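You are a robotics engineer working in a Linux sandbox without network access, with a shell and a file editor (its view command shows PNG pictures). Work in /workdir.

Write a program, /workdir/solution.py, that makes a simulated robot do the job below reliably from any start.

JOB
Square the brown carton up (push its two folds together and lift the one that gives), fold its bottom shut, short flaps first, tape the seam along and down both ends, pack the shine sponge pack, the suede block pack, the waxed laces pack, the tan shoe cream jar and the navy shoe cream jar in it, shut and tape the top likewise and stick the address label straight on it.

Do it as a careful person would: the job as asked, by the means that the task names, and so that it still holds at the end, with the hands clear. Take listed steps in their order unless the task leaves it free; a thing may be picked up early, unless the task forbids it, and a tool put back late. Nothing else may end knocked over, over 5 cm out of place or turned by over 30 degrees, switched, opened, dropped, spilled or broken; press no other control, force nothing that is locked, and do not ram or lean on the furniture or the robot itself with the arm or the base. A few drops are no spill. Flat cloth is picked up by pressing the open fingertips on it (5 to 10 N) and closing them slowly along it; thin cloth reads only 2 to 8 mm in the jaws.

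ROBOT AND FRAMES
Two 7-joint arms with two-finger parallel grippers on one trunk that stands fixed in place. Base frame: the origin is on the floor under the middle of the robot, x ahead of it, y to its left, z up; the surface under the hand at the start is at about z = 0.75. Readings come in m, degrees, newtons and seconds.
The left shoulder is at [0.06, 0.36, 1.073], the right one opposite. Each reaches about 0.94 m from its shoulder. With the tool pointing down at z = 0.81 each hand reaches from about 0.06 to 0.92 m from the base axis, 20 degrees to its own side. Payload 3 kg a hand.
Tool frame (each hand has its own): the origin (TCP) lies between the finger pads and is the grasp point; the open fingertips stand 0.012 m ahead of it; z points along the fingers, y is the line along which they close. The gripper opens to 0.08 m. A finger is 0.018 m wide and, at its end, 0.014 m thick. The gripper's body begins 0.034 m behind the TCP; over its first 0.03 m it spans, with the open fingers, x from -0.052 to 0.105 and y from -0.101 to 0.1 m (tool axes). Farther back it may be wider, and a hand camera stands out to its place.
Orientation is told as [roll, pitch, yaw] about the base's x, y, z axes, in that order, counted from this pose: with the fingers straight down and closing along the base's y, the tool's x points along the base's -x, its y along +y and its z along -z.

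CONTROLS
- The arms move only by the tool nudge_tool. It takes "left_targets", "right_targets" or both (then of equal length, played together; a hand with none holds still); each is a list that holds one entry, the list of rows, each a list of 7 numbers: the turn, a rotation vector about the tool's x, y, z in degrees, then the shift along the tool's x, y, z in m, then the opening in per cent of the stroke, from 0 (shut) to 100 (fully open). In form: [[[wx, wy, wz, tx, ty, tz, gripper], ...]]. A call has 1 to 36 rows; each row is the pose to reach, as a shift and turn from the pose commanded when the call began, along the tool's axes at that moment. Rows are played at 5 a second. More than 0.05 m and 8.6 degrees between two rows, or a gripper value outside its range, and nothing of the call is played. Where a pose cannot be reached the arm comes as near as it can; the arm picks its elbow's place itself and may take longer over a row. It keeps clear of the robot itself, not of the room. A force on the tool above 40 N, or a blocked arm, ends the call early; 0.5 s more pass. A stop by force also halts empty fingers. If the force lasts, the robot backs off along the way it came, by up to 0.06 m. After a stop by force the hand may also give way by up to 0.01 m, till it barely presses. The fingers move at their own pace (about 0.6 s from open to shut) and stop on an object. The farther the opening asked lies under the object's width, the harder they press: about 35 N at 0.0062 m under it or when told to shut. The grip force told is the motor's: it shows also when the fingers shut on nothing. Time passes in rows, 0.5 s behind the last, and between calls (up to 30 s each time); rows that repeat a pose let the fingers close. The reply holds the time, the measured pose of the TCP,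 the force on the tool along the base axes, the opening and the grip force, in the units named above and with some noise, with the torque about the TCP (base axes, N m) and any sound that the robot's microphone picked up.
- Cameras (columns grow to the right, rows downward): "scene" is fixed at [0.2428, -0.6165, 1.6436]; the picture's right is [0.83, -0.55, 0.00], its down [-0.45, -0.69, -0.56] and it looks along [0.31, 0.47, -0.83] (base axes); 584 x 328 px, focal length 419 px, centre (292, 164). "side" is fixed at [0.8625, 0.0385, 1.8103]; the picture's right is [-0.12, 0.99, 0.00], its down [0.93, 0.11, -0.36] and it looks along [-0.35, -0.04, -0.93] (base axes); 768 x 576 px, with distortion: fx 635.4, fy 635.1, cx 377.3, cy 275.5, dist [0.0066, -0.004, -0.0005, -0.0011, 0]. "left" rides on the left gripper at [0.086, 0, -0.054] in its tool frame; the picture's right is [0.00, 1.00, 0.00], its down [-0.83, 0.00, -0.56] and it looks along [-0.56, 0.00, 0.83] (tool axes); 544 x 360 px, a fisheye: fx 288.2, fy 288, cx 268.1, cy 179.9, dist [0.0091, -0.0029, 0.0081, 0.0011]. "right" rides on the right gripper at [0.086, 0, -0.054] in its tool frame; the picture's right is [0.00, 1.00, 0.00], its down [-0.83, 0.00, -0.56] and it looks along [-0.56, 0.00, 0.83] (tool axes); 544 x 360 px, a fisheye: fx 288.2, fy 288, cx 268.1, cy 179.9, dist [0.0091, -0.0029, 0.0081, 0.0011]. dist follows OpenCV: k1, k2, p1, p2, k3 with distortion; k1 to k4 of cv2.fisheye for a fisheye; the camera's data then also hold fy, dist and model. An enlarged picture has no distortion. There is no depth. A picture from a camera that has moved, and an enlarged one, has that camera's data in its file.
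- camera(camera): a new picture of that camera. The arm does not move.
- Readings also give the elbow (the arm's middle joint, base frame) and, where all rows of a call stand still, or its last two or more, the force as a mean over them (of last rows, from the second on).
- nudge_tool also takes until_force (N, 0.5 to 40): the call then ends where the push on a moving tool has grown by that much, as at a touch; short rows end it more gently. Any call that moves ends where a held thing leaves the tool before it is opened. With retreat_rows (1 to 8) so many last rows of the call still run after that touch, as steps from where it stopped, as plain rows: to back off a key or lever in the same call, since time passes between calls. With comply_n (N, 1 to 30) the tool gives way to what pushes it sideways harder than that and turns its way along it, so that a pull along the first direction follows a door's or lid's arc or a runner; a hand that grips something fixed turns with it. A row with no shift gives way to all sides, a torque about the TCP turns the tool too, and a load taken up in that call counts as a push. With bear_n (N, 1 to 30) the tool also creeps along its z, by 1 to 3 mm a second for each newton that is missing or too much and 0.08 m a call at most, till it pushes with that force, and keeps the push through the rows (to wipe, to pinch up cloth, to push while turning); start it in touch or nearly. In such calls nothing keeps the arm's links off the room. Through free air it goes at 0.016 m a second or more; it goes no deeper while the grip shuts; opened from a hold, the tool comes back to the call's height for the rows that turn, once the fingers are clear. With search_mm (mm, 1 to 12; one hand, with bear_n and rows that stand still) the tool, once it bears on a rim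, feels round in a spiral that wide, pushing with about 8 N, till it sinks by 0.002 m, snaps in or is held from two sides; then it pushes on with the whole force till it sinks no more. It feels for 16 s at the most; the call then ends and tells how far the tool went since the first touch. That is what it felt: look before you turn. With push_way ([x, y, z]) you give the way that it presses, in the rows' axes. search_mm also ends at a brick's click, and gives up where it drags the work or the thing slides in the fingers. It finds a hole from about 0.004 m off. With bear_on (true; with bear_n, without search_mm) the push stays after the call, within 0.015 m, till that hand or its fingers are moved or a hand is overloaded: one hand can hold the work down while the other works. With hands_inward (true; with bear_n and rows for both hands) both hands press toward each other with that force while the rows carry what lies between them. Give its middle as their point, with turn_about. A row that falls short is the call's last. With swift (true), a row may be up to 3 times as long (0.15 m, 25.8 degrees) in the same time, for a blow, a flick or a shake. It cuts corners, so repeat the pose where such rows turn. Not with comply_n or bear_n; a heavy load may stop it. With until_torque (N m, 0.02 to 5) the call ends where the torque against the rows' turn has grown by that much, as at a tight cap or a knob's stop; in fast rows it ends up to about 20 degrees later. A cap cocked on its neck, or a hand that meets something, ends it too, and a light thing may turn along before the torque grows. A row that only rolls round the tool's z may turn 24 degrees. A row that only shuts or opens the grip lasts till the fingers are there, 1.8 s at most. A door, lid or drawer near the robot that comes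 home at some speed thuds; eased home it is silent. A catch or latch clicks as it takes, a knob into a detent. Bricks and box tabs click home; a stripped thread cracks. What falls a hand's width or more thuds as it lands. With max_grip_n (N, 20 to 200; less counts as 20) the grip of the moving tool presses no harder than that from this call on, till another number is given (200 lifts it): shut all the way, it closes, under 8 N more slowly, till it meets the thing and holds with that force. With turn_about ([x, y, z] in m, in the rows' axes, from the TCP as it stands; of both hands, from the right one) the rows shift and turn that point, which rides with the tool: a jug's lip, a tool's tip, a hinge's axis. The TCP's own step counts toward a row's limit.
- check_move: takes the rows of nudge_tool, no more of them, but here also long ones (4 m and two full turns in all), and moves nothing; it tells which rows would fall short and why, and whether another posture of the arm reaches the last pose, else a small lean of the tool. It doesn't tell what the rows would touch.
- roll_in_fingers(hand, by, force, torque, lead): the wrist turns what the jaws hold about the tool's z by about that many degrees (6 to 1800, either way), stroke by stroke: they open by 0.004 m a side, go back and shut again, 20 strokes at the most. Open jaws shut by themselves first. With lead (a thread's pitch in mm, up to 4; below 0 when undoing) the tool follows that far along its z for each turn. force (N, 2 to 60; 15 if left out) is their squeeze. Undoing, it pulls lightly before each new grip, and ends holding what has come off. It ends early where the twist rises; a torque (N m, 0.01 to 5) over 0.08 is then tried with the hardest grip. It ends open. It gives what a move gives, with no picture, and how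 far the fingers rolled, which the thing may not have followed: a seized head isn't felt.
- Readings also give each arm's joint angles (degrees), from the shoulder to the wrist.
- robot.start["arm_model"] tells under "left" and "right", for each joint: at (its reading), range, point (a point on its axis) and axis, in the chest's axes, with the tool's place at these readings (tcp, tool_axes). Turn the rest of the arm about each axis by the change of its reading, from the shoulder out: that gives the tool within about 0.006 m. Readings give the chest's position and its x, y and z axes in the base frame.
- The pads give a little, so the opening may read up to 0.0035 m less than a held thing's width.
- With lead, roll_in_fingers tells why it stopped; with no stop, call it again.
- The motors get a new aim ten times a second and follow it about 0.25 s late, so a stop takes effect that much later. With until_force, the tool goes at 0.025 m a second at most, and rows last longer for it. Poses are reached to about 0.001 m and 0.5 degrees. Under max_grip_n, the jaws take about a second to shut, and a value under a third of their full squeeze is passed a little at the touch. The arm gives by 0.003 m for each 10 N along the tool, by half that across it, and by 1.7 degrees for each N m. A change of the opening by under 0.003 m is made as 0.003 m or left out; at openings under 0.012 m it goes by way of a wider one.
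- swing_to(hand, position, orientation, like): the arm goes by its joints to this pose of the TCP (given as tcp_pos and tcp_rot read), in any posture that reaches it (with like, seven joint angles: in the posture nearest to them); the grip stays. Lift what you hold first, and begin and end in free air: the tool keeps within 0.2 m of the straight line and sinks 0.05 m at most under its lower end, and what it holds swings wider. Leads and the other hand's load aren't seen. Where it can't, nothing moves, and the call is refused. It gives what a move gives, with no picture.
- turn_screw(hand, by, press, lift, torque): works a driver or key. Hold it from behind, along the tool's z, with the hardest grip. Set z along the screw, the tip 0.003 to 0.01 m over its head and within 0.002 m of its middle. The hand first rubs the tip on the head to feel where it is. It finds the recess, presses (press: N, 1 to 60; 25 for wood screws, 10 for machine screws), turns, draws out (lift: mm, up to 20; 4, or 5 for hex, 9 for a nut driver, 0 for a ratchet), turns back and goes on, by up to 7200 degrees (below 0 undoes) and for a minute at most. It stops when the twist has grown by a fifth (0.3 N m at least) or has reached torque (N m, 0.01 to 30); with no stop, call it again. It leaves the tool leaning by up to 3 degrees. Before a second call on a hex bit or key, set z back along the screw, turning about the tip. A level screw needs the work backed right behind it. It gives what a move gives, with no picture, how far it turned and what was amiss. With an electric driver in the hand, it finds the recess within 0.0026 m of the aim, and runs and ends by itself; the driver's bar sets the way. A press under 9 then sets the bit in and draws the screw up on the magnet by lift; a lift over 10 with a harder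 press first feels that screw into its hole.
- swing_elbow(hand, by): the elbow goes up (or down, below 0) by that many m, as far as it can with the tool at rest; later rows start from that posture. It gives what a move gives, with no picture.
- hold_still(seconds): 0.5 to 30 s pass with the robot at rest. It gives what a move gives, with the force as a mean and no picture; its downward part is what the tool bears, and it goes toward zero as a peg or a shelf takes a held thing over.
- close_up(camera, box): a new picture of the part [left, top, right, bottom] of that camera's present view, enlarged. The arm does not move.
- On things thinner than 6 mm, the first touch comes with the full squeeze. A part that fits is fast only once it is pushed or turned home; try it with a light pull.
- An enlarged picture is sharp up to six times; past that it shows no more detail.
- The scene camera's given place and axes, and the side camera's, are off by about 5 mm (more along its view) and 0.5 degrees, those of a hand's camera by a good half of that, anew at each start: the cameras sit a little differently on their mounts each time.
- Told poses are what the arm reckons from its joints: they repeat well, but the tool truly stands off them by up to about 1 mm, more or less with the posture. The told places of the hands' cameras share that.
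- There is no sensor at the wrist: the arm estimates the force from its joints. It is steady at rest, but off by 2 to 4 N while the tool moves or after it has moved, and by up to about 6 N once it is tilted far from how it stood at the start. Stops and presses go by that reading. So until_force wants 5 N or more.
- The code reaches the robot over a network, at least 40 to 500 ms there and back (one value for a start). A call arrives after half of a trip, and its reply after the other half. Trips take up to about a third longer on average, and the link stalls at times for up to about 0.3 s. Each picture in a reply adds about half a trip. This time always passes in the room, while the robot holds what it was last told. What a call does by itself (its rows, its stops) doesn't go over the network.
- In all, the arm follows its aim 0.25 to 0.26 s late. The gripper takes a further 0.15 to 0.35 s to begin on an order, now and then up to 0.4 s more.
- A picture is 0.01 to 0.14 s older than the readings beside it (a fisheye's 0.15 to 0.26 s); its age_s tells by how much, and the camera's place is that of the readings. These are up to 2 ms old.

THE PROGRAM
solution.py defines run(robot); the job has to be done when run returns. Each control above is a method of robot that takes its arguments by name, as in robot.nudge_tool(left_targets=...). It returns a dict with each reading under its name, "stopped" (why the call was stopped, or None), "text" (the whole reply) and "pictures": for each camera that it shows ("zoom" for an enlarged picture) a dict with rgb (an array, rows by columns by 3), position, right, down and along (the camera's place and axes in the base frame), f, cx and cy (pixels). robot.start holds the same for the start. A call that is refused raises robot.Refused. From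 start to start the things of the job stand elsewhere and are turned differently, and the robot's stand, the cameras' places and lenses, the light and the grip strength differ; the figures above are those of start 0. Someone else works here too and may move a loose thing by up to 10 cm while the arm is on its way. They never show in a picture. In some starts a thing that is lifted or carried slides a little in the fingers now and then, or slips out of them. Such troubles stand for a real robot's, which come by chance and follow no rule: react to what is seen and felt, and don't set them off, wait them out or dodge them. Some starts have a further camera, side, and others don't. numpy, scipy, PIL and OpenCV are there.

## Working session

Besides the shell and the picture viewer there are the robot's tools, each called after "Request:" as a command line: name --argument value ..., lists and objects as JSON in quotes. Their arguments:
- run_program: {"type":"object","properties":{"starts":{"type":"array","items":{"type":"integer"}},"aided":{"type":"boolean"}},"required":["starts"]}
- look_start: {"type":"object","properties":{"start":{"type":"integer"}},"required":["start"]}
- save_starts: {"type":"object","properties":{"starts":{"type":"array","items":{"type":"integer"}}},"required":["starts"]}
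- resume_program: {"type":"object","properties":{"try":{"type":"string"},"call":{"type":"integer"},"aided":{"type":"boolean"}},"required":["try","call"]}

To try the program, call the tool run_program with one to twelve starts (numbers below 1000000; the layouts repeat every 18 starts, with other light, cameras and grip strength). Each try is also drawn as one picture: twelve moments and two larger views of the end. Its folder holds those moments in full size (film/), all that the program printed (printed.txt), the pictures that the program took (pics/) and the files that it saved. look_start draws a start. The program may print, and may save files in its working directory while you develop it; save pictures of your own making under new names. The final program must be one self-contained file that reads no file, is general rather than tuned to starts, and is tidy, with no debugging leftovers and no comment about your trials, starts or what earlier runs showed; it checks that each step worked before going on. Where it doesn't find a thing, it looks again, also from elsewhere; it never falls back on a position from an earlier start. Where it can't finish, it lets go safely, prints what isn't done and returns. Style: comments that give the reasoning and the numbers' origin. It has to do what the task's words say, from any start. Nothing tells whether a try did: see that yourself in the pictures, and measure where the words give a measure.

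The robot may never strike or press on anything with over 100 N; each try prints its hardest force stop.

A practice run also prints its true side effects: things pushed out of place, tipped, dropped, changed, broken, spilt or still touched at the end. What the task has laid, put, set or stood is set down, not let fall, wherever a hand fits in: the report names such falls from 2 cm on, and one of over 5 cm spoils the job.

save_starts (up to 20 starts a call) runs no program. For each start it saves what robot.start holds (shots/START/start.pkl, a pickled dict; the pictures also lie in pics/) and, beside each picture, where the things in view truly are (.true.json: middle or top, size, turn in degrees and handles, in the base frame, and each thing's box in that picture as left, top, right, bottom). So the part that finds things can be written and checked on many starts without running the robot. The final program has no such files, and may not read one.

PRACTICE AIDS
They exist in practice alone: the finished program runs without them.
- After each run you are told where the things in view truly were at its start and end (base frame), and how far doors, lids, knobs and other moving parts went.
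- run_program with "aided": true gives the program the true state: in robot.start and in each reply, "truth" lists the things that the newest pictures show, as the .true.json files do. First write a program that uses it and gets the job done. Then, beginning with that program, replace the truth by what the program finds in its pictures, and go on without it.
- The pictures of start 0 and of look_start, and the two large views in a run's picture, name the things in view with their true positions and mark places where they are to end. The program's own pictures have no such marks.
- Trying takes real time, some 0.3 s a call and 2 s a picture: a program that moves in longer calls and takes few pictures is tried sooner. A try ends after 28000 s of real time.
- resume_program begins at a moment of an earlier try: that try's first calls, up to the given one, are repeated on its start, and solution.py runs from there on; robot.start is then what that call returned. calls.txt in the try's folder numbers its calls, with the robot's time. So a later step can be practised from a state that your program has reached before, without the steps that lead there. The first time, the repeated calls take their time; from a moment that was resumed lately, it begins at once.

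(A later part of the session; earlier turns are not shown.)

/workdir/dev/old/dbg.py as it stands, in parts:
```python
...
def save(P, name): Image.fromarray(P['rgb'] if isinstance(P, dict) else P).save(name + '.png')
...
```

```bash
cd /workdir; R=$(ls -d runs/* | sort -V | tail -1); grep -E "run_tape|take_gun|FAULT|SEE|STOP" $R/log.txt | sed -E 's/ q \[[^]]*\]//' | cut -c1-170 | head -80;  P=$(ls $R/pics/*right.png | tail -1); python3 -c "
from PIL import Image
Image.open('$P').crop((130,50,430,320)).resize((600,540),Image.LANCZOS).save('tmp/a.png')"
```

```text
[352] SEE find _logged_steps:1894 carton/U (0.606,0.014) 49.6 91.6 49.9 49.3 88.5 86.7 q=0.70 cpu=0.6
[356] SEE find see_gun:1626 tape gun (0.660,-0.239) -1.3 q=0.77 cpu=0.2
[356] SEE fit see_gun:1627 address label (0.672,-0.408) -1.5 q=0.70 cpu=0.1
[357] swing take_gun:1161 t=796.3   | r [0.712,-0.24,0.988] [0,27,179] F [1,0,4] T [0.2,0.0,0.2] w 0.08
[358] nudge take_gun:1162 t=798.0   | r [0.712,-0.241,0.859] [0,27,179] F [1,0,1] T [0.3,-0.1,0.0] w 0.0365
[359] SEE confirm take_gun:1163 tape gun (0.658,-0.239) -1.3 q=0.61 cpu=0.0
[360] nudge take_gun:1164 t=802.1   | r [0.71,-0.241,0.788] [0,27,179] F [1,0,3] T [0.3,0.2,0.0] w 0.0365
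[361] nudge take_gun:1165 t=804.2   | r [0.709,-0.241,0.789] [0,27,179] F [-3,-2,6] T [0.5,-0.1,0.1] w 0.022
[365] SEE slip tape:1264 [-0.      0.5623] cpu=0.1
[366] swing run_tape:1209 t=816.6   | l [0.53,0.079,1.033] [0,-25,-40] F [-1,-1,0] T [0.1,-0.0,-0.1] w 0.08
[367] nudge run_tape:1210 t=818.1   | l [0.552,0.06,0.943] [0,-25,-40] F [-2,0,-1] T [-0.1,-0.0,0.0] w 0.08
[368] SEE confirm run_tape:1211 carton/U (0.605,0.013) 49.5 91.6 49.9 49.3 88.5 86.7 q=0.64 cpu=0.0
[369] nudge run_tape:1212 t=821.2   | l [0.553,0.059,0.878] [0,-25,-40] F [0,0,7] T [-0.2,0.1,0.0] w 0.0795
[370] nudge run_tape:1213 t=823.7   | l [0.553,0.059,0.869] [0,-25,-40] F [-2,3,20] T [0.2,-0.0,0.1] w 0.0789
[371] swing run_tape:1215 t=824.8   | r [0.793,-0.143,1.056] [22,-61,30] F [1,-1,-3] T [0.5,-0.2,0.3] w 0.022
[372] nudge run_tape:1216 t=826.8   | r [0.736,-0.093,0.976] [-11,-62,59] F [1,-1,-4] T [0.6,-0.3,0.3] w 0.022
[373] nudge run_tape:1219 t=829.5  heard: rip | r [0.713,-0.074,0.979] [-14,-62,62] F [3,-3,-4] T [0.3,-0.9,0.3] w 0.0226
[374] nudge run_tape:1220 t=831.5  heard: snap, rip | r [0.711,-0.073,1.003] [-13,-62,61] F [4,-3,-5] T [0.2,-0.8,0.2] w 0.0229
[375] nudge run_tape:1221 t=832.6   | r [0.708,-0.071,1.004] [-14,-62,62] F [4,-4,-5] T [0.3,-0.8,0.4] w 0.0232
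[376] nudge run_tape:1222 t=835.3   | r [0.711,-0.073,1.036] [-12,-62,60] F [3,-2,-4] T [0.5,-0.3,0.3] w 0.0232
[377] nudge run_tape:1224 t=838.5  heard: rip | r [0.703,-0.067,1.054] [-11,-62,59] F [3,-2,12] T [0.4,-0.2,0.3] w 0.022
[378] swing run_tape:1225 t=839.8   | r [0.703,-0.067,1.054] [-11,-62,59] F [2,-1,10] T [0.4,-0.1,0.4] w 0.022
[379] nudge run_tape:1226 t=843.9  heard: rip, rip | r [0.639,-0.013,1.054] [-11,-62,60] F [3,-2,12] T [0.5,-0.3,0.3] w 0.022
[380] swing run_tape:1227 t=845.0   | r [0.639,-0.013,1.054] [-11,-62,59] F [2,-2,12] T [0.4,-0.1,0.3] w 0.022
[381] nudge run_tape:1229 t=846.5   | l [0.544,0.067,0.913] [0,-25,-40] F [0,-1,-1] T [0.2,0.0,-0.1] w 0.08
[382] nudge run_tape:1231 t=850.3   | l [0.654,0.071,0.883] [0,-25,-130] F [-1,0,-2] T [-0.0,0.0,0.0] w 0.08
[383] nudge run_tape:1232 t=852.6   | l [0.654,0.07,0.869] [0,-25,-130] F [-5,2,15] T [0.2,0.2,-0.1] w 0.08
[384] nudge run_tape:1234 t=859.2  heard: rip, rip, rip, rip | r [0.44,0.157,1.023] [-62,-42,101] F [2,-2,6] T [0.3,-0.5,0.4] w 0.0229
[385] nudge run_tape:1236 t=863.5   | r [0.399,0.193,0.97] [-71,-32,106] F [1,-2,-2] T [0.6,0.1,0.3] w 0.022
[386] nudge run_tape:1238 t=865.8  heard: rip | r [0.411,0.182,0.973] [-71,-32,107] F [-1,1,-2] T [1.1,0.4,0.2] w 0.0235
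[387] nudge run_tape:1239 t=868.9  heard: rip, snap, rip | r [0.411,0.182,0.929] [-71,-32,107] F [-1,1,0] T [1.1,0.4,0.5] w 0.0235
[388] nudge run_tape:1240 t=871.4  heard: snap | r [0.416,0.177,1.051] [-61,-42,101] F [2,-1,-3] T [0.7,0.0,0.2] w 0.0229
[389] nudge run_tape:1241 t=872.9   | l [0.653,0.19,0.923] [0,-25,-130] F [0,0,-3] T [-0.1,0.1,-0.0] w 0.08
[390] swing run_tape:1242 t=876.5   | l [0.55,0.42,1.13] [0,0,0] F [0,0,-2] T [0.0,0.0,-0.2] w 0.08
[391] nudge run_tape:1243 t=879.6   | r [0.641,-0.013,1.096] [-11,-62,59] F [1,0,-3] T [0.5,-0.1,0.3] w 0.022
[392] swing run_tape:1244 t=880.8   | r [0.641,-0.013,1.096] [-11,-62,59] F [1,-1,-3] T [0.6,-0.2,0.3] w 0.022
[401] SEE find tape_seam:1647 carton/U (0.607,0.014) 49.9 91.5 79.3 90.9 92.5 92.4 q=0.66 cpu=0.6
[403] SEE tape tape_seam:1647 True cpu=0.2
```

View /workdir/tmp/a.png

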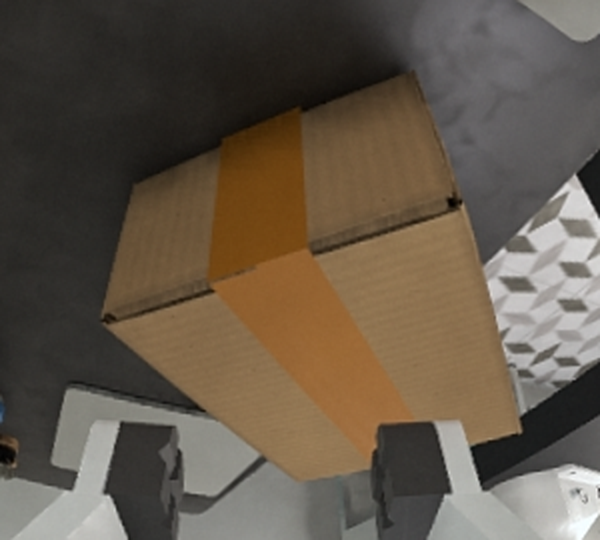

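```bash
cd /workdir; ls; wc -l src/*.py; cat dev/b.sh; ls runs 2>/dev/null | tail -20
```

```text
__pycache__
dev
log.txt
pics
runs
shots
solution.py
src
start0
tmp
  317 src/a_core.py
  531 src/b_see.py
  585 src/c_moves.py
  368 src/d_job.py
 1801 total
#!/bin/bash
# usage: b.sh final | b.sh dev [from upto [run]] ; extra dev code in tmp/extra.py if EXTRA=1
cd /workdir; cat src/a_core.py src/b_see.py src/c_moves.py src/d_job.py > solution.py
if [ "$1" != final ]; then
  cat dev/tail.py >> solution.py; S=""
  [ -n "$4" ] && S=$(base64 -w0 runs/$4/state$2.pkl) ; [ -n "$4" ] && grep -s "=== step $2 " runs/$4/log.txt
  echo "FROM, UPTO, STATE = ${2:-0}, ${3:-99}, '$S'" >> solution.py
  [ -n "$EXTRA" ] && cat $EXTRA >> solution.py
fi
python3 -m py_compile solution.py && echo built $@
070_start146
070_start147
070_start148
070_start149
070_start150
070_start151
070_start152
070_start153
070_start154
070_start155
070_start156
070_start157
071_start155
072_start155
073_start155
074_start155
075_start155
076_start155
077_start155
078_start155
```

```bash
cd /workdir; cat src/a_core.py
```

```text
"""Make up a carton, pack the order in it, tape it shut and label it.

The flat carton is opened on its side, stood on its head, squared, shut and taped. Then it is turned
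over, packed, shut, taped and labelled. All things are found with the two hand cameras. The robot
looks before each step, once more from just above the work, and again afterwards; a step that did
not take is repeated from what is seen then.
"""
import itertools
import math
import time
from functools import partial
from typing import NamedTuple

import cv2
import numpy as np
from scipy import optimize
from scipy.spatial.transform import Rotation


# ---------------------------------------------------------------------------------------------
# Small geometry helpers (metres and degrees, base frame)
# ---------------------------------------------------------------------------------------------

def V(*values):
    return np.array(values, float)


X, Y, Z = np.eye(3)
DOWN = np.diag([-1.0, 1.0, -1.0])       # tool axes at roll = pitch = yaw = 0


def sind(a):
    return math.sin(math.radians(a))


def cosd(a):
    return math.cos(math.radians(a))


def norm(v):
    return float(np.linalg.norm(v))


def unit(v):
    return np.asarray(v, float) / np.linalg.norm(v)


def ramp(v, lo, hi):
    """0 below lo, 1 above hi, linear between."""
    return min(1.0, max(0.0, (v - lo) / (hi - lo)))


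def wrap(a, period=360.0):
    return (a + period / 2) % period - period / 2


def heading(yaw):
    return V(cosd(yaw), sind(yaw), 0)


def at(p, z):
    """The point above or below p at height z."""
    return V(p[0], p[1], z)


def rot(axis, deg):
    return Rotation.from_rotvec(unit(axis) * math.radians(deg)).as_matrix()


def angle_between(A, B):
    return math.degrees(Rotation.from_matrix(A.T @ B).magnitude())


def hand(fingers, camera):
    """Tool axes with the fingers along `fingers` and the camera's side (tool x) toward `camera`."""
    z = unit(fingers)
    x = unit(camera - z * (camera @ z))
    return np.column_stack([x, np.cross(z, x), z])


def leaning(toward, deg):
    """Direction of the fingers when the wrist leans by deg from upright toward `toward`."""
    return -toward * sind(deg) - Z * cosd(deg)


# ---------------------------------------------------------------------------------------------
# The arms
# ---------------------------------------------------------------------------------------------

HANDS = ('left', 'right')
SIDE = {'left': 1, 'right': -1}
SHOULDER = {h: V(0.06, 0.36 * SIDE[h], 1.073) for h in HANDS}
# Link vectors as they follow from robot.start['arm_model']; the left arm reads joints 1, 3, 5, 7 mirrored.
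UPPER_ARM, FOREARM, WRIST_TO_TCP = V(0.0825, 0, 0.316), V(-0.0825, 0, 0.384), V(-0.088, 0, 0.2071)
JOINT_SIGN = {'left': V(-1, 1, -1, 1, -1, 1, -1), 'right': np.ones(7)}
JOINT_RANGE = V((-164, 164), (-99, 99), (-164, 164), (6, 174), (-164, 164), (-33, 179), (-209, 119))
TIP = 0.012             # fingertips ahead of the TCP
FINGER_HALF = 0.009     # half a finger's width (tool x)
FINGER_THICK = 0.014    # a finger's thickness at its end (tool y)
PER_CENT = 0.0008       # of the gripper's stroke
PARK = {h: V(0.55, 0.42 * SIDE[h], 1.13) for h in HANDS}    # out to its side, over everything


def Ry(a):
    return V((math.cos(a), 0, math.sin(a)), (0, 1, 0), (-math.sin(a), 0, math.cos(a)))


def Rz(a):
    return V((math.cos(a), -math.sin(a), 0), (math.sin(a), math.cos(a), 0), (0, 0, 1))


def postures(h, p, R, swivel):
    """The joint angles that reach a pose with the elbow at this swivel (0 is elbow up, 90 is out
    to its side). For each angle of joint 7 the wrist and the elbow follow in closed form; the
    angles sought are those at which the axes of joints 5 and 6 come out square to each other."""
    a, b = norm(UPPER_ARM), norm(FOREARM)
    bend = [math.atan2(v[0], v[2]) for v in (UPPER_ARM, FOREARM)]

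    def links(q7):
        R6 = R @ Rz(-q7)
        reach = p - R6 @ WRIST_TO_TCP - SHOULDER[h]
        far = norm(reach)
        if not 0.15 < far < a + b - 0.002:
            return None
        along = reach / far
        up = unit(Z - along * along[2])
        out = up * cosd(swivel) - SIDE[h] * np.cross(along, up) * sind(swivel)
        rise = math.acos((a * a + far * far - b * b) / (2 * a * far))
        upper, axis = along * math.cos(rise) + out * math.sin(rise), np.cross(out, along)
        R3 = np.column_stack([np.cross(axis, upper), axis, upper]) @ Ry(-bend[0])
        q4 = math.acos((far * far - a * a - b * b) / (2 * a * b)) + bend[0] - bend[1]
        return R3, q4, (R3 @ Ry(q4)).T @ R6

    grid = np.radians(np.arange(-210.0, 211.0, 4.0))
    skew = [found and found[2][2, 1] for found in map(links, grid)]
    for i in range(len(grid) - 1):
        if skew[i] is None or skew[i + 1] is None or skew[i] * skew[i + 1] > 0:
            continue
        q7 = grid[i] + (grid[i + 1] - grid[i]) * skew[i] / (skew[i] - skew[i + 1])
        R3, q4, W = links(q7)
        for s in (1, -1):
            q = [math.atan2(s * R3[1, 2], s * R3[0, 2]), s * math.acos(np.clip(R3[2, 2], -1, 1)),
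                 math.atan2(s * R3[2, 1], -s * R3[2, 0]), q4, math.atan2(-W[0, 1], W[1, 1]),
                 math.atan2(-W[2, 0], W[2, 2]), q7]
            q = np.degrees(q) * JOINT_SIGN[h]
            if np.all(q > JOINT_RANGE[:, 0] + 4) and np.all(q < JOINT_RANGE[:, 1] - 4) and abs(q[0]) < 140:
                yield q


def reaches(h, p, R, swivel):
    return any(True for _ in postures(h, p, R, swivel))


class Failed(Exception):
    """A step did not work; the text says why."""


class Moved(Failed):
    """A thing is no longer where it was seen."""


class Dropped(Failed):
    """A thing has slipped out of the jaws."""


class Blocked(Failed):
    """The fingers have come down on something."""


class Rig:
    """Keeps the pose last commanded for each hand and turns base-frame poses into rows."""

    def __init__(self, robot):
        self.robot = robot
        self.last = robot.start
        self.p, self.R, self.g = {}, {}, {}
        for h in HANDS:
            self.sync(h)
            self.g[h] = min(100.0, self.width(h) / PER_CENT)

    def pos(self, h):
        return V(*self.last[h + '_tcp_pos'])

    def axes(self, h):
        return Rotation.from_euler('xyz', self.last[h + '_tcp_rot'], degrees=True).as_matrix() @ DOWN

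    def force(self, h):
        return V(*self.last[h + '_ft_force'])

    def torque(self, h):
        return V(*self.last[h + '_torque'])

    def width(self, h):
        return self.last[h + '_grip_width']

    def sync(self, h):
        self.p[h], self.R[h] = self.pos(h), self.axes(h)

    def wait(self, seconds):
        self.last = self.robot.hold_still(seconds=seconds)

    def play(self, paths, **options):
        """One nudge_tool call. Returns why it stopped, which only a guarded move may."""
        rows = {h + '_targets': [[[float(v) for v in np.r_[
            np.degrees(Rotation.from_matrix(self.R[h].T @ R).as_rotvec()), self.R[h].T @ (p - self.p[h]), g]]
            for p, R, g in path]] for h, path in paths.items()}
        self.last = self.robot.nudge_tool(**rows, **options)
        stopped = self.last['stopped']
        short = False
        for h, path in paths.items():
            self.p[h], self.R[h], self.g[h] = path[-1]
            # A loaded arm gives way (0.003 m per 10 N, 1.7 degrees per N m); more than that is a miss.
            miss = norm(self.pos(h) - self.p[h]) - 0.0004 * norm(self.force(h))
            turn_miss = angle_between(self.axes(h), self.R[h]) - 2 * norm(self.torque(h))
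            if stopped or 'bear_n' in options:
                self.sync(h)
            elif miss > 0.005 or turn_miss > 3:
                self.sync(h)
                short = short or miss > 0.015 or turn_miss > 6
        if stopped and 'left the tool' in stopped:
            raise Dropped('a thing slipped out of the jaws')
        if short or (stopped and 'until_force' not in options):
            raise Failed(f'a move did not get through ({stopped or "it fell short"})')
        return stopped

    def go(self, left=None, right=None, step=0.04, turn=7.0, hold=0, **options):
        """Move one hand or both in step through waypoints (position, axes, opening); None keeps a
        part. step and turn are the most that one row (0.2 s) may do; hold repeats the last row."""
        ways = {h: w if isinstance(w, list) else [w] for h, w in zip(HANDS, (left, right)) if w is not None}
        now = {h: (self.p[h], self.R[h], self.g[h]) for h in ways}
        paths = {h: [] for h in ways}
        for i in range(max(len(w) for w in ways.values())):
            goal, spin, count = {}, {}, 1
            for h, way in ways.items():
                given = tuple(way[min(i, len(way) - 1)]) + (None,) * 3
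                goal[h] = tuple(old if new is None else new for old, new in zip(now[h], given))
                spin[h] = Rotation.from_matrix(now[h][1].T @ goal[h][1]).as_rotvec()
                count = max(count, math.ceil(norm(goal[h][0] - now[h][0]) / step - 1e-6),
                            math.ceil(math.degrees(norm(spin[h])) / turn - 1e-6))
            for h in ways:
                for k in np.arange(1, count + 1) / count:
                    paths[h].append((now[h][0] + (goal[h][0] - now[h][0]) * k,
                                     now[h][1] @ Rotation.from_rotvec(spin[h] * k).as_matrix(), goal[h][2]))
            now = goal
        for path in paths.values():
            path += path[-1:] * hold
        for first in range(0, len(path), 36):
            stopped = self.play({h: rows[first:first + 36] for h, rows in paths.items()}, **options)
            if stopped:
                return stopped
        return None

    def follow(self, steps, **options):
        """As go, through a list of {hand: waypoint}."""
        return self.go(**{h: [step[h] for step in steps] for h in steps[0]}, **options)

    def swing(self, h, p, R, swivel, detour=True):
        """Go by the joints, in free air, into the posture with this swivel and the wrist bent the
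        usual way: the moves that follow then stay clear of the joints' ends and of a straight wrist."""
        found = [(abs(off) + 2 * max(0, 15 - q[5]) + max(0, 10 - q[1]), q)
                 for off in (0, -8, 8, -16, 16, -30, 30, -45) for q in postures(h, p, R, swivel + off)]
        if not found:
            raise Failed('a pose is out of reach')
        like = min(found, key=lambda f: f[0])[1]
        rpy = Rotation.from_matrix(R @ DOWN.T).as_euler('xyz', degrees=True)
        try:
            self.last = self.robot.swing_to(hand=h, position=p.tolist(), orientation=rpy.tolist(), like=like.tolist())
        except self.robot.Refused as why:
            if not detour:
                raise Failed(f'a swing was refused ({why})') from why
            self.swing(h, PARK[h] + Z * 0.1, DOWN, 50, False)
            return self.swing(h, p, R, swivel, False)
        self.p[h], self.R[h] = p, R
        if self.last['stopped'] or norm(self.pos(h) - p) > 0.01:
            self.sync(h)
            raise Failed('a swing did not get through')

    def elbow(self, h, joint2):
        """With the tool at rest, raise or lower the elbow till joint 2 reads about this (90 is level)."""
        by = UPPER_ARM[2] * (cosd(joint2) - cosd(abs(self.last[h + '_joint angles'][1])))
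        if abs(by) > 0.012:
            self.last = self.robot.swing_elbow(hand=h, by=by)

    def swing_both(self, poses, swivel):
        for h in HANDS:
            self.swing(h, *poses[h][:2], swivel)

    def park(self, h):
        if norm(self.p[h] - PARK[h]) > 0.01:
            self.swing(h, PARK[h], DOWN, 55)

    def reach(self, h, p, R=None):
        """The last bit of the way to a thing, guarded. 10 N is well over the force reading's error."""
        if self.go(**{h: (p, R)}, step=0.01, until_force=10):
            raise Blocked('the fingers met something on their way')

    def holds(self, h, width):
        """The pads give by up to 0.0035 m, but shut on nothing the jaws read under 0.001."""
        return max(0.0015, width - 0.005) < self.width(h) < width + 0.004

    def expect(self, h, width, what):
        if not self.holds(h, width):
            raise Dropped(f'{what} is not in the jaws')

    def set_down(self, *hands):
        """Lower whatever hangs in these hands till it stands."""
        drop = min(self.p[h][2] for h in hands) - TABLE - 0.04
        self.go(**{h: (self.p[h] - Z * drop,) for h in hands}, step=0.005, until_force=8)

    def release(self):
        self.go(**{h: (None, None, min(100, (self.width(h) + 0.02) / PER_CENT)) for h in HANDS}, hold=3)

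    def rise(self, h):
        """Back out along the fingers, then up over the highest flap."""
        back = self.p[h] - self.R[h][:, 2] * 0.05
        if self.p[h][2] < 1.015:
            self.go(**{h: [(back,), (at(back, max(back[2], 1.05)),)]}, step=0.02)
```

```bash
cd /workdir; cat src/b_see.py | head -300
```

```text
# ---------------------------------------------------------------------------------------------
# The things, as lists of convex solids (arrays of corners). Sizes are those of the products.
# ---------------------------------------------------------------------------------------------

TABLE = 0.75
BOARD_TOP = TABLE + 0.009
CARD, FLAP = 0.004, 0.086           # the card's thickness; a flap from its crease to its free edge
FLOOR = TABLE + CARD                # of the upright carton
HALF_U, HALF_W = 0.122, 0.087       # from the carton's middle to the middle of a short and a long wall
FLAT_LEN, TUBE_LEN = 0.41, 0.273    # the flat from fold to fold, and from flap edge to flap edge
LID_FILLED, LID_UPTURNED = 0.853, 0.9385    # the shut top, upright and standing on the other flaps
LABEL_Z, LABEL_SIZE = 0.834, (0.114, 0.076)
SIGNS = V(*[(i, j, k) for i in (-1, 1) for j in (-1, 1) for k in (-1, 1)])
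RING = V(*[(cosd(a), sind(a), 0) for a in range(0, 360, 18)])


def box_axes(yaw):
    """w across the carton (or along any other thing), u square to it on its left."""
    return heading(yaw), heading(yaw + 90)


def block(middle, a, b, c):
    """The solid that reaches by +-a, +-b and +-c from its middle."""
    return middle + SIGNS @ np.array([a, b, c])


def slab(x, y, yaw, size, top, height):
    w, u = box_axes(yaw)
    return block(V(x, y, top - height / 2), w * size[0] / 2, u * size[1] / 2, Z * height / 2)


def drum(middle, radius, low, high):
    return np.vstack([at(middle, z) + RING * radius for z in (low, high)])


def lying_tube(x, y, yaw, skew):
    """The carton on a long wall whose middle is (x, y), with the short walls risen by skew (2 is flat)."""
    w, u = box_axes(yaw)
    short = 0.085 * (Z * sind(skew) - u * cosd(skew))
    thick = CARD * (1 - ramp(skew, 10, 30) / 2)
    walls = block(V(x, y, TABLE + thick) + short, w * TUBE_LEN / 2, u * 0.12, short)
    return [np.vstack([walls + s * card for card in (Z * thick, u * CARD * sind(skew)) for s in (1, -1)])]


def standing_tube(lid, x, y, yaw, skew, *flaps):
    """flaps: how far the near, far, right and left one are turned in (0 upright, 90 shut)."""
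    w, u = box_axes(yaw)
    d = w * sind(skew) - u * cosd(skew)         # along the short walls
    n = u * sind(skew) + w * cosd(skew)
    c, eaves = V(x, y, 0), lid - CARD
    middle, up = at(c, (TABLE + eaves) / 2), Z * (eaves - TABLE) / 2
    # The walls leave a notch at each corner, so the tube is the hull of a long block and a wide one.
    solids = [np.vstack([block(middle, u * (HALF_U + k - 0.0005), d * (HALF_W - k - 0.0005), up)
                         for k in (CARD / 2, -CARD / 2)])]
    creases = [(at(c + s * d * HALF_W, lid - 0.002), u * 0.119, -s * w) for s in (-1, 1)]
    creases += [(at(c + s * u * HALF_U, lid - 0.006), d * 0.083, -s * n) for s in (-1, 1)]
    for (crease, half, inward), angle in zip(creases, flaps):
        out, face = inward * sind(angle) + Z * cosd(angle), inward * cosd(angle) - Z * sind(angle)
        solids.append(block(crease + out * FLAP / 2, half, out * FLAP / 2, face * CARD / 2))
    return solids


def gun_reds(x, y, yaw):
    """The red handle and hub of the gun lying on its side, with the handle's middle at (x, y)."""
    w, u = box_axes(yaw)
    handle, hub = V(x, y, 0) + w * 0.006, V(x, y, 0) + w * 0.13 + u * 0.027
    return [slab(*handle[:2], yaw, (0.128, 0.02), 0.801, 0.028), drum(hub, 0.036, 0.811, 0.812)]


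def feeder(label):
    """The feeder with the label that sticks out of it, and 0.01 m to spare."""
    return slab(*(label.c + label.w * 0.015)[:2], label.yaw, (0.165, 0.14), LABEL_Z + 0.005, LABEL_Z - BOARD_TOP)


def hand_solids(p, R, width):
    """A hand's two fingers, its body with the camera, and its wrist, with 2 mm to spare."""
    profile = (-0.002, 0.014), (0.016, 0.014), (0.03, -0.012), (0.032, -0.04), (-0.002, -0.04)
    fingers = [V(*[(x, s * (width / 2 + y), z) for x in (-0.011, 0.011) for y, z in profile]) for s in (-1, 1)]
    body = block(V(0, 0, -0.07), X * 0.034, Y * 0.104, Z * 0.038)
    rest = [block(V(0.028, 0, -0.062), X * 0.08, Y * 0.03, Z * 0.02), drum(V(0, 0, 0), 0.06, -0.27, -0.1)]
    return [p + solid @ R.T for solid in fingers + [body] + rest]


def fingertips(p, R, width):
    """What lies just ahead of the two fingertips."""
    tips = [V(0, s * (width + FINGER_THICK) / 2, TIP + 0.005) for s in (-1, 1)]
    return [p + block(tip, X * 0.004, Y * FINGER_THICK / 2, Z * 0.005) @ R.T for tip in tips]


def clearance(p, R, width, solids):
    """The least gap between these solids and a hand that comes straight down to its pose. The gap
    between two solids is the shortest mean of the differences between their corners."""
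    gaps = [1.0]
    for part, solid in itertools.product(hand_solids(p, R, width), solids):
        spans = (np.vstack([part, part + Z * 0.2])[:, None] - solid).reshape(-1, 3)
        gaps.append(optimize.nnls(np.vstack([spans.T, np.ones(len(spans))]), V(0, 0, 0, 1))[1])
    return min(gaps)


class Kind(NamedTuple):
    """A sort of thing. Its pose is (x, y, yaw) and whatever else its shape takes."""
    name: str
    colour: str
    shape: object
    top: float              # height of its top
    steps: tuple            # for each part of the pose, a step that the fit can bridge; 0 if it is fixed
    turn: float             # how far its yaw is sought round the expected one
    looks: tuple            # where it is looked at from, then from where if it was not found
    most: object = None     # see Finder
    size: tuple = None      # length, width and height of goods
    jar: bool = False


# A viewpoint: the hand, how far left of the thing it aims, the camera's azimuth from the thing, its
# angle off the vertical and its distance. The carton is seen from two sides that are 100 degrees apart.
BOTH_HANDS = ((('left', 0, 128, 36, 0.46), ('right', 0, -128, 36, 0.46)),
              (('left', 0.17, 165, 22, 0.5), ('right', -0.17, -165, 22, 0.5)))
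ONE_HAND = {h: (((h, 0, 180, 30, 0.28),), ((h, 0, 180, 5, 0.4),), ((h, 0, 90 * SIDE[h], 28, 0.4),)) for h in HANDS}
WIDE_LOOKS = ((('left', 0, 180, 12, 0.4), ('left', 0, 90, 30, 0.4)), (('left', 0.1, 140, 25, 0.45),))


def board(name, h, size):
    def shape(x, y, yaw, scale):
        return [slab(x, y, yaw, V(*size) * scale, BOARD_TOP, 0.001)]
    return Kind(name, 'board', shape, BOARD_TOP, (0.008, 0.008, 3, 0.02), 12, ONE_HAND[h], size=size)


def standing(lid):
    steps = 0.015, 0.015, 6, 5, 0, 0, 0, 0
    return Kind('the carton', 'card', partial(standing_tube, lid), lid, steps, 18, BOTH_HANDS)


def label_at(z, looks):
    def shape(x, y, yaw):
        return [slab(x, y, yaw, LABEL_SIZE, z, 0)]
    return Kind('the address label', 'white', shape, z, (0.008, 0.008, 6), 12, looks)


def good(name, colour, size, looks=ONE_HAND['left']):
    """A pack, or a jar if it is as long as wide. Its pose ends with the height of its foot. Only a
    jar's lid (0.012 m) is sure to have its colour all round."""
    length, width, height = size

    def pack(x, y, yaw, foot):
        return [slab(x, y, yaw, size, foot + height, height)]

    def jar(bare, x, y, _yaw, foot):
        return [drum(V(x, y, 0), width / 2, foot + bare, foot + height)]

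    top = BOARD_TOP + height
    if length > width:
        return Kind(name, colour, pack, top, (0.007, 0.007, 15, 0), 90, looks, None, size)
    lid, whole = partial(jar, height - 0.012), partial(jar, 0)
    return Kind(name, colour, lid, top, (0.007, 0.007, 0, 0), 0, looks, whole, size, jar=True)


def fallen(kind):
    """A good in all the ways that it may lie after a fall. It takes two views to tell them apart."""
    length, width, height = kind.size

    def on_its_side(x, y, yaw, foot):
        """The ends of a jar, with its white label between them."""
        ends = [drum(V(0, 0, 0), width / 2, low, high) - Z * height / 2 for low, high in ((0, 0.005), (0.024, height))]
        return [end @ (rot(Z, yaw) @ rot(X, 90)).T + V(x, y, foot + width / 2) for end in ends]

    if kind.jar:
        upright = kind._replace(looks=WIDE_LOOKS)
        return [upright, upright._replace(shape=on_its_side, most=None, turn=180, steps=(0.007, 0.007, 15, 0),
                                          size=(width, height, width))]
    sizes = kind.size, (length, height, width), (width, height, length)
    return [good(kind.name, kind.colour, size, WIDE_LOOKS) for size in sizes]


BOARDS = {'left': board('the board with the order', 'left', (0.225, 0.23)),
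          'right': board('the board with the tools', 'right', (0.36, 0.28))}
LYING = Kind('the carton', 'card', lying_tube, TABLE + 0.08, (0.02, 0.02, 8, 6), 16, BOTH_HANDS)
UPTURNED, UPRIGHT = standing(LID_UPTURNED), standing(LID_FILLED)
GUN = Kind('the tape gun', 'red', gun_reds, 0.8, (0.008, 0.008, 5), 20, ONE_HAND['right'])
LABEL_FED, LABEL_LAID = label_at(LABEL_Z, ONE_HAND['right']), label_at(LID_FILLED + 0.002, BOTH_HANDS)
GOODS = (good('the shine sponge pack', 'red', (0.1, 0.048, 0.036)),
         good('the suede block pack', 'yellow', (0.07, 0.04, 0.026)),
         good('the waxed laces pack', 'green', (0.09, 0.03, 0.022)),
         good('the tan shoe cream jar', 'tan', (0.049, 0.049, 0.04)),
         good('the navy shoe cream jar', 'navy', (0.049, 0.049, 0.04)))


# ---------------------------------------------------------------------------------------------
# Seeing: a thing is found by fitting the outline of its solids to its colour in the pictures
# ---------------------------------------------------------------------------------------------

# Colour is taken as (ln R/G, ln G/B), which shade does not change. Each entry: the hue of that
# pair and how far off it may be (degrees), and the least and the most strength.
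COLOURS = {'card': (56, 17, 0.2, 0.62), 'red': (2, 16, 0.38, 9), 'yellow': (79, 13, 0.5, 9),
           'green': (152, 32, 0.22, 9), 'tan': (44, 18, 0.4, 9), 'navy': (-111, 30, 0.2, 9)}
PLANE_F, PLANE_SIZE = 288, (800, 688)       # a flat picture that holds all of the fisheye's


def chroma(rgb):
    level = np.log(cv2.GaussianBlur(rgb.astype(np.float32), (0, 0), 0.7) + 4)
    return level[..., :2] - level[..., 1:], level[..., 1]


def camera_rays(picture, pixels):
    """Unit rays in the fisheye's own axes."""
    xy = (pixels - V(picture['cx'], picture['cy'])) / V(picture['f'], picture['fy'])
    drawn = np.linalg.norm(xy, axis=-1, keepdims=True) + 1e-9
    angle = drawn
    for _ in range(6):
        angle = drawn / np.polyval(np.r_[picture['dist'][::-1], 1], angle ** 2)
    return np.concatenate([xy / drawn * np.sin(angle), np.cos(angle)], -1)


def camera_pose(picture, mount):
    axes = Rotation.from_matrix(np.column_stack([picture[k] for k in ('right', 'down', 'along')])).as_matrix()
    return V(*picture['position']) + axes @ mount[3:], axes @ Rotation.from_rotvec(mount[:3]).as_matrix()


def rays_meet(one, a, other, b, mount):
    """For rays a of one picture and b of another: by how much they miss, how far off and how high."""
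    (p, A), (q, B) = camera_pose(one, mount), camera_pose(other, mount)
    a, b = a @ A.T, b @ B.T
    square = np.cross(a, b)
    size = (square ** 2).sum(1) + 1e-9
    far = (np.cross(q - p, b) * square).sum(1) / size
    return square @ (q - p) / np.sqrt(size), far, p[2] + far * a[:, 2]


class Lens:
    """What is the same in all pictures of one hand's camera: distortion, colour cast, mount error."""

    def __init__(self, picture):
        x, y = np.meshgrid(*[(np.arange(n) - n / 2) / PLANE_F for n in PLANE_SIZE])
        r = np.hypot(x, y) + 1e-9
        angle = np.arctan(r)
        scale = angle * np.polyval(np.r_[picture['dist'][::-1], 1], angle ** 2) / r
        self.map = np.dstack([picture['cx'] + picture['f'] * x * scale,
                              picture['cy'] + picture['fy'] * y * scale]).astype(np.float32)
        # Each pixel of the flat picture counts for the part of a real one that it shows.
        shown = self.flatten(np.ones(picture['rgb'].shape[:2]))
        self.weight = (angle / r * np.cos(angle) ** 2 * shown).astype(np.float32)
        self.mount, self.pairs = np.zeros(6), []
        # Table, floor and robot are grey and fill most of a view from high up: that gives the cast.
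        tones = chroma(picture['rgb'])[0].reshape(-1, 2)
        self.cast = np.zeros(2, np.float32)
        for near in (0.2, 0.1):
            self.cast = np.median(tones[np.linalg.norm(tones - self.cast, axis=1) < near], axis=0)

    def flatten(self, image):
        return cv2.remap(image.astype(np.float32), self.map, None, cv2.INTER_LINEAR)

    def match(self, pictures, beyond):
        """Pair up spots that show in two pictures. Only those on the table (x over `beyond`) are
        used, as the floor's pattern repeats itself."""
        sift, spots = cv2.SIFT_create(contrastThreshold=0.02, enable_precise_upscale=True), []
        for picture in pictures:
            grey = cv2.normalize(cv2.cvtColor(picture['rgb'], cv2.COLOR_RGB2GRAY), None, 0, 255, cv2.NORM_MINMAX)
            points, marks = sift.detectAndCompute(grey, None)
            rays = camera_rays(picture, V(*[p.pt for p in points]))
            origin, axes = camera_pose(picture, self.mount)
            x = origin[0] + (rays @ axes[0]) * (BOARD_TOP - origin[2]) / (rays @ axes[2])
            keep = (x > beyond) & (V(*[p.size for p in points]) < 12)
            spots.append((picture, rays[keep], marks[keep]))
        for (one, a, marks_a), (other, b, marks_b) in itertools.combinations(spots, 2):
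            if min(len(a), len(b)) < 3 or norm(V(*one['position']) - other['position']) < 0.05:
                continue
            best = [m for m, n in cv2.BFMatcher().knnMatch(marks_a, marks_b, k=2) if m.distance < 0.85 * n.distance]
            a, b = a[[m.queryIdx for m in best]], b[[m.trainIdx for m in best]]
            gap, far, z = rays_meet(one, a, other, b, self.mount)
            keep = (abs(gap) < 0.015) & (far > 0.15) & (abs(z - 0.84) < 0.11)
            self.pairs.append((one, a[keep], other, b[keep]))

    def calibrate(self, depth):
        """The mount is off by some 3 mm and 0.3 degrees, which is too much for the jaws. Find the
        correction under which the rays to the paired spots meet. They tell little of the error
        along the view, so that one is given."""
        def misses(rest, spread):
            gaps = [np.divide(*rays_meet(*pair, np.r_[rest, depth])[:2]) / spread for pair in self.pairs]
            return np.concatenate(gaps + [rest[:3] / 0.005, rest[3:] / 0.003])

        for spread in (0.006, 0.0015):      # radians: the mount's error first, then half a pixel
            found = optimize.least_squares(misses, self.mount[:5], loss='cauchy', x_scale=0.003, args=(spread,))
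            self.mount = np.r_[found.x, depth]


class View:
    """One picture, with the solids that hide part of it (the robot's own hands)."""

    def __init__(self, picture, lens, hiding):
        self.picture, self.lens, self.hiding = picture, lens, hiding
        self.origin, self.axes = camera_pose(picture, lens.mount)
        self.known = lens.weight * (1 - self.cover(hiding))

    def anew(self, hiding=()):
        """The same picture with the lens as it is calibrated now, and more that hides part of it."""
        return View(self.picture, self.lens, self.hiding + list(hiding))

    def cover(self, solids, shrink=1):
        """The mask of the flat picture's pixels that these solids fill."""
```

```bash
cd /workdir; cat src/b_see.py | tail -n +301
```

```text
        mask = np.zeros((PLANE_SIZE[1] // shrink, PLANE_SIZE[0] // shrink), np.uint8)
        for solid in solids:
            seen = (solid - self.origin) @ self.axes
            ahead = seen[:, 2] > 0.005
            if not ahead.all():             # cut off what lies behind the camera
                a, b = seen[ahead][:, None], seen[~ahead][None]
                cuts = a + (b - a) * (a[..., 2:] - 0.005) / (a[..., 2:] - b[..., 2:])
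                seen = np.vstack([a[:, 0], cuts.reshape(-1, 3)])
            if len(seen):
                pixels = (seen[:, :2] / seen[:, 2:] * PLANE_F + V(*PLANE_SIZE) / 2 + 0.5) / shrink - 0.5
                out = pixels - pixels.mean(0)       # the drawing adds half a pixel all round
                pixels -= out * 0.6 / (np.hypot(*out.T)[:, None] + 1)
                cv2.fillConvexPoly(mask, cv2.convexHull((pixels * 16).astype(np.int32)), 1, shift=4)
        return mask

    def strength(self, solid):
        """How strong the colour is where this solid shows; nan if it does not."""
        shown = self.cover([solid]) * self.known > 0
        strength = self.lens.flatten(np.linalg.norm(chroma(self.picture['rgb'])[0] - self.lens.cast, axis=-1))
        return np.median(strength[shown]) if shown.sum() > 30 else np.nan

    def votes(self, colour):
        """Per pixel of the flat picture: up to +1 for this colour, -1 against, 0 where nothing can be told."""
        tones, level = chroma(self.picture['rgb'])
        a, b = np.moveaxis(tones - self.lens.cast, -1, 0)
        strength, known = np.hypot(a, b), self.known
        if colour == 'board':       # lighter than the grey around it; coloured things tell nothing
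            grey = (strength < 0.2).astype(np.float32)
            known = known * self.lens.flatten(grey)

            def blur(image, size):
                return cv2.GaussianBlur(image * grey, (0, 0), size) / (cv2.GaussianBlur(grey, (0, 0), size) + 1e-3)

            # The fine contrast places the edge, the coarse one leads to it; the floor's pattern must sum to 0.
            fine, coarse = (level - blur(level, 5)) / 0.08, (blur(level, 3) - blur(level, 14)) / 0.3
            vote = np.clip(fine, -1, 1) + np.clip(coarse, -1, 1)
            vote = np.clip(vote - blur(vote, 25), -1, 1) * grey
        elif colour == 'white':     # the label is far lighter than all else near it
            vote = np.clip(np.minimum((level - np.percentile(level, 99) + 0.3) / 0.1, (0.24 - strength) / 0.05), -1, 1)
        else:
            hue, spread, least, most = COLOURS[colour]
            off = abs(wrap(np.degrees(np.arctan2(b, a)) - hue))
            vote = np.clip(np.minimum((spread - off) / 5, (strength - least) / 0.06), -1, 1)
            vote = np.minimum(vote, np.clip((most - strength) / 0.06, 0, 1))
            if colour == 'tan':     # card deep in the carton is nearly as strong, but its ln R/G is under 0.34
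                vote = np.clip((a - 0.36) / 0.04, -1, vote)
            vote *= np.clip((np.exp(level) - 10) / 10, 0.1, 1)
        return self.lens.flatten(cv2.GaussianBlur(vote, (0, 0), 1.2)) * self.known, known


class Finder:
    """Fits a shape to one colour in a few views at once. A thing that has the colour only in part
    is fitted with a second shape as well, the least and the most of it."""

    def __init__(self, views, colour, shape, most=None):
        self.views, self.shape, self.most = views, shape, most
        self.maps = {1: [view.votes(colour) for view in views]}
        small = (PLANE_SIZE[0] // 4, PLANE_SIZE[1] // 4)
        self.maps[4] = [[16 * cv2.resize(m, small, interpolation=cv2.INTER_AREA) for m in pair]
                        for pair in self.maps[1]]

    def score(self, pose, shrink):
        total = 0.0
        for solids in [shape(*pose) for shape in (self.shape, self.most) if shape]:
            for view, (votes, _) in zip(self.views, self.maps[shrink]):
                mask = view.cover(solids, shrink)
                x, y, w, h = cv2.boundingRect(mask)
                total += float(np.einsum('ij,ij', votes[y:y + h, x:x + w], mask[y:y + h, x:x + w]))
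        return total

    def refine(self, pose, steps, usual=None, shrinks=(4, 1, 1)):
        """Climb to the best fit. Parts with no step stay; with `usual`, a part that the pictures
        leave open keeps to that value, at the price of 20 pixels for being one step off."""
        pose, steps = V(*pose), V(*steps)
        free = np.eye(len(pose))[steps > 0] * steps

        def cost(change, shrink):
            tried = pose + change @ free
            held = 0 if usual is None else np.nansum(((tried - usual) / np.where(steps > 0, steps, 1)) ** 2)
            return 20 * held - self.score(tried, shrink)

        for size, shrink in zip((1.0, 0.4, 0.15), shrinks):
            start = np.vstack([np.zeros(len(free)), np.eye(len(free)) * size])
            found = optimize.minimize(cost, start[0], args=(shrink,), method='Nelder-Mead', options=dict(
                initial_simplex=start - start.mean(0), xatol=0.03 * shrink, fatol=np.inf, maxfev=70 * len(free)))
            pose = pose + found.x @ free
        return pose

    def quality(self, pose):
        """How well the outline parts the colour from the rest: 1 at best, 0 or less where nothing is."""
        solids, sums = self.shape(*pose), np.zeros((2, 2))
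        for view, maps in zip(self.views, self.maps[1]):
            mask = view.cover(solids)
            bands = mask - cv2.erode(mask, np.ones((11, 11))), cv2.dilate(mask, np.ones((11, 11))) - mask
            sums += [[(m * band).sum() for m in maps] for band in bands]
        inside, outside = sums[:, 0] / (sums[:, 1] + 100)
        return (inside - outside) / 2

    def search(self, poses, steps):
        """The best fit from the most likely of these poses. Two of the five starts lie well away
        from the rest, in case those are all on another thing of that colour."""
        starts = []
        for pose in sorted(poses, key=lambda pose: -self.score(pose, 4)):
            apart = 2.5 * steps[0] if len(starts) < 3 else 0.07
            if len(starts) < 5 and all(math.dist(pose[:2], other[:2]) > apart for other in starts):
                starts.append(pose)
        return self.refine(max((self.refine(start, steps, None, (4, 4)) for start in starts), key=self.quality), steps)


class Seen:
    """A thing as it was seen: c is its place, w and u are its axes."""

    def __init__(self, kind, finder, pose):
        self.kind, self.finder, self.pose, self.top = kind, finder, pose, kind.top
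        self.c, self.yaw, self.rest = at(pose, 0), pose[2], pose[3:]
        self.w, self.u = box_axes(self.yaw)
        self.quality = finder.quality(pose)

    def __bool__(self):
        """A true outline fits with 0.6 to 0.8, less under glare or in shade."""
        return bool(self.quality > 0.4)

    def solids(self):
        return (self.kind.most or self.kind.shape)(*self.pose)


def fit(kind, views, guess, reach, turn=None):
    """The best fit of a thing within `reach` of the guessed pose."""
    finder, turn = Finder(views, kind.colour, kind.shape, kind.most), turn or kind.turn
    step = 2 * kind.steps[0]
    offsets = np.arange(-(reach // step), reach // step + 1) * step
    yaws = np.linspace(-turn, turn, 2 * math.ceil(turn / (3 * kind.steps[2])) + 1) if kind.steps[2] else [0]
    poses = [(guess[0] + dx, guess[1] + dy, guess[2] + yaw, *guess[3:])
             for dx, dy, yaw in itertools.product(offsets, offsets, yaws)]
    pose = finder.search(poses, kind.steps)
    if kind in (UPTURNED, UPRIGHT):
        # Try each flap in each of its states. One that the outline does not show keeps the
        # expected state: 300 pixels are a third of the least that a flap adds when it does show.
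        for i in range(4, 8):
            pose[i] = max((guess[i], -45, 0, 50, 90), key=lambda angle: 300 * (angle == guess[i])
                          + finder.score(np.r_[pose[:i], angle, pose[i + 1:]], 1))
        pose = finder.refine(pose, (0.004, 0.004, 2, 3, 8, 8, 8, 8), np.r_[[np.nan] * 3, pose[3:]])
    return Seen(kind, finder, pose)


class Eyes:
    """Takes the hand cameras to where they see well, and finds things with them."""

    CAMERA_AT, CAMERA_TILT = V(0.086, 0, -0.054), 34        # in the tool frame

    def __init__(self, rig):
        self.rig, self.lenses = rig, {}

    def view(self, h, held=()):
        rig = self.rig
        time.sleep(0.4)         # a picture is up to 0.26 s old, and the arm has to be at rest in it
        picture = rig.robot.camera(camera=h)['pictures'][h]
        if h not in self.lenses:
            self.lenses[h] = Lens(picture)
        hiding = list(held)
        for k in HANDS:         # of its own hand the camera sees the fingers and the body only
            hiding += hand_solids(rig.pos(k), rig.axes(k), rig.width(k))[:3 if k == h else None]
        return View(picture, self.lenses[h], hiding)

    def aim(self, target, h, aside, azimuth, down, far):
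        """Go to a viewpoint or, if it is out of reach, to one more toward the shoulder."""
        target = target + Y * aside
        home = math.degrees(math.atan2(*(SHOULDER[h] - target)[1::-1]))
        for nearer in (0, 0.1, 0.2, 0.35, 0.5, 1):
            side, tilt = heading(azimuth + wrap(home - azimuth) * nearer), down + max(0, 40 - down) * nearer
            R = hand(leaning(side, tilt - self.CAMERA_TILT), side)
            p = target + (side * sind(tilt) + Z * cosd(tilt)) * far - R @ self.CAMERA_AT
            if reaches(h, p, R, 45):
                break
        self.rig.swing(h, p, R, 45)

    def look(self, target, viewpoints):
        """One hand takes its viewpoints in turn. Of two, the one nearer to the work clears off first."""
        if len(viewpoints) > len({viewpoint[0] for viewpoint in viewpoints}):
            return [self.look(target, [viewpoint])[0] for viewpoint in viewpoints]
        for viewpoint in sorted(viewpoints, key=lambda viewpoint: norm(self.rig.p[viewpoint[0]] - target)):
            self.aim(target, *viewpoint)
        return [self.view(viewpoint[0]) for viewpoint in viewpoints]

    def find(self, *guesses, reach=0.13):
        """Find a thing that should be as one of the guesses (kind, pose) says; `reach` allows for its
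        being moved by 0.1 m. If it is not there, look from elsewhere and seek it farther off."""
        kind, guess = guesses[0]
        flaps_up = 0.02 * (kind in (UPTURNED, UPRIGHT))
        views = []
        for misses, viewpoints in enumerate(kind.looks):
            views += self.look(at(guess, kind.top + flaps_up), viewpoints)
            fits = [fit(k, views, pose, reach + 0.08 * misses, min(max(90, k.turn), k.turn * (1 + misses)))
                    for k, pose in guesses]
            best = max(fits, key=lambda seen: seen.quality)
            if best:
                return best
        raise Failed(f'{kind.name} was not found')

    def confirm(self, seen, *hands, held=()):
        """A last look from where the hands are, past the solids that they hold. Returns the thing as
        seen from there. An unmoved thing fits within 0.005 m of where it was."""
        kind = seen.kind
        finder = Finder([self.view(h, held) for h in hands], kind.colour, kind.shape, kind.most)
        steps = np.r_[0.008, 0.008, min(3, kind.steps[2]), np.zeros(len(seen.rest))]
        now = Seen(kind, finder, finder.refine(seen.pose, steps))
        if norm(now.c - seen.c) > 0.01 or abs(now.yaw - seen.yaw) > 10 or now.quality < 0.1:
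            raise Moved(f'{kind.name} has moved')
        return now


def lies_in(box, kind, view):
    """Whether a good's colour shows within the carton's rim, on 0.4 times its smallest side or more."""
    rim = slab(*box.c[:2], box.yaw, (2 * HALF_W - 0.01, 2 * HALF_U - 0.01), box.top, 0)
    pixels = (view.votes(kind.colour)[0].clip(0) * view.cover([rim])).sum()
    return pixels * ((view.origin[2] - TABLE) / PLANE_F) ** 2 > 0.4 * kind.size[1] * kind.size[2]


def tape_shows(box, views, ends):
    """Tape is a stronger brown than card, by 0.25 to 0.8. Compare spots along the seam, and 0.02 m
    down the given ends, with the card on both sides of them."""
    spots = [(at(box.c + box.u * along, box.top), box.u * 0.02, Z) for along in (-0.09, -0.03, 0.03, 0.09)]
    spots += [(at(box.c + s * box.u * (HALF_U + CARD / 2), box.top - 0.022), Z * 0.012, s * box.u) for s in ends]

    def contrast(view, middle, half):
        left, on, right = (view.strength(block(middle + box.w * across, half, box.w * 0.01, 0 * Z))
                           for across in (-0.05, 0, 0.05))
        return on - (left + right) / 2

    return all(any(unit(view.origin - middle) @ facing > 0.2 and contrast(view, middle, half) > 0.2 for view in views)
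               for middle, half, facing in spots)
```

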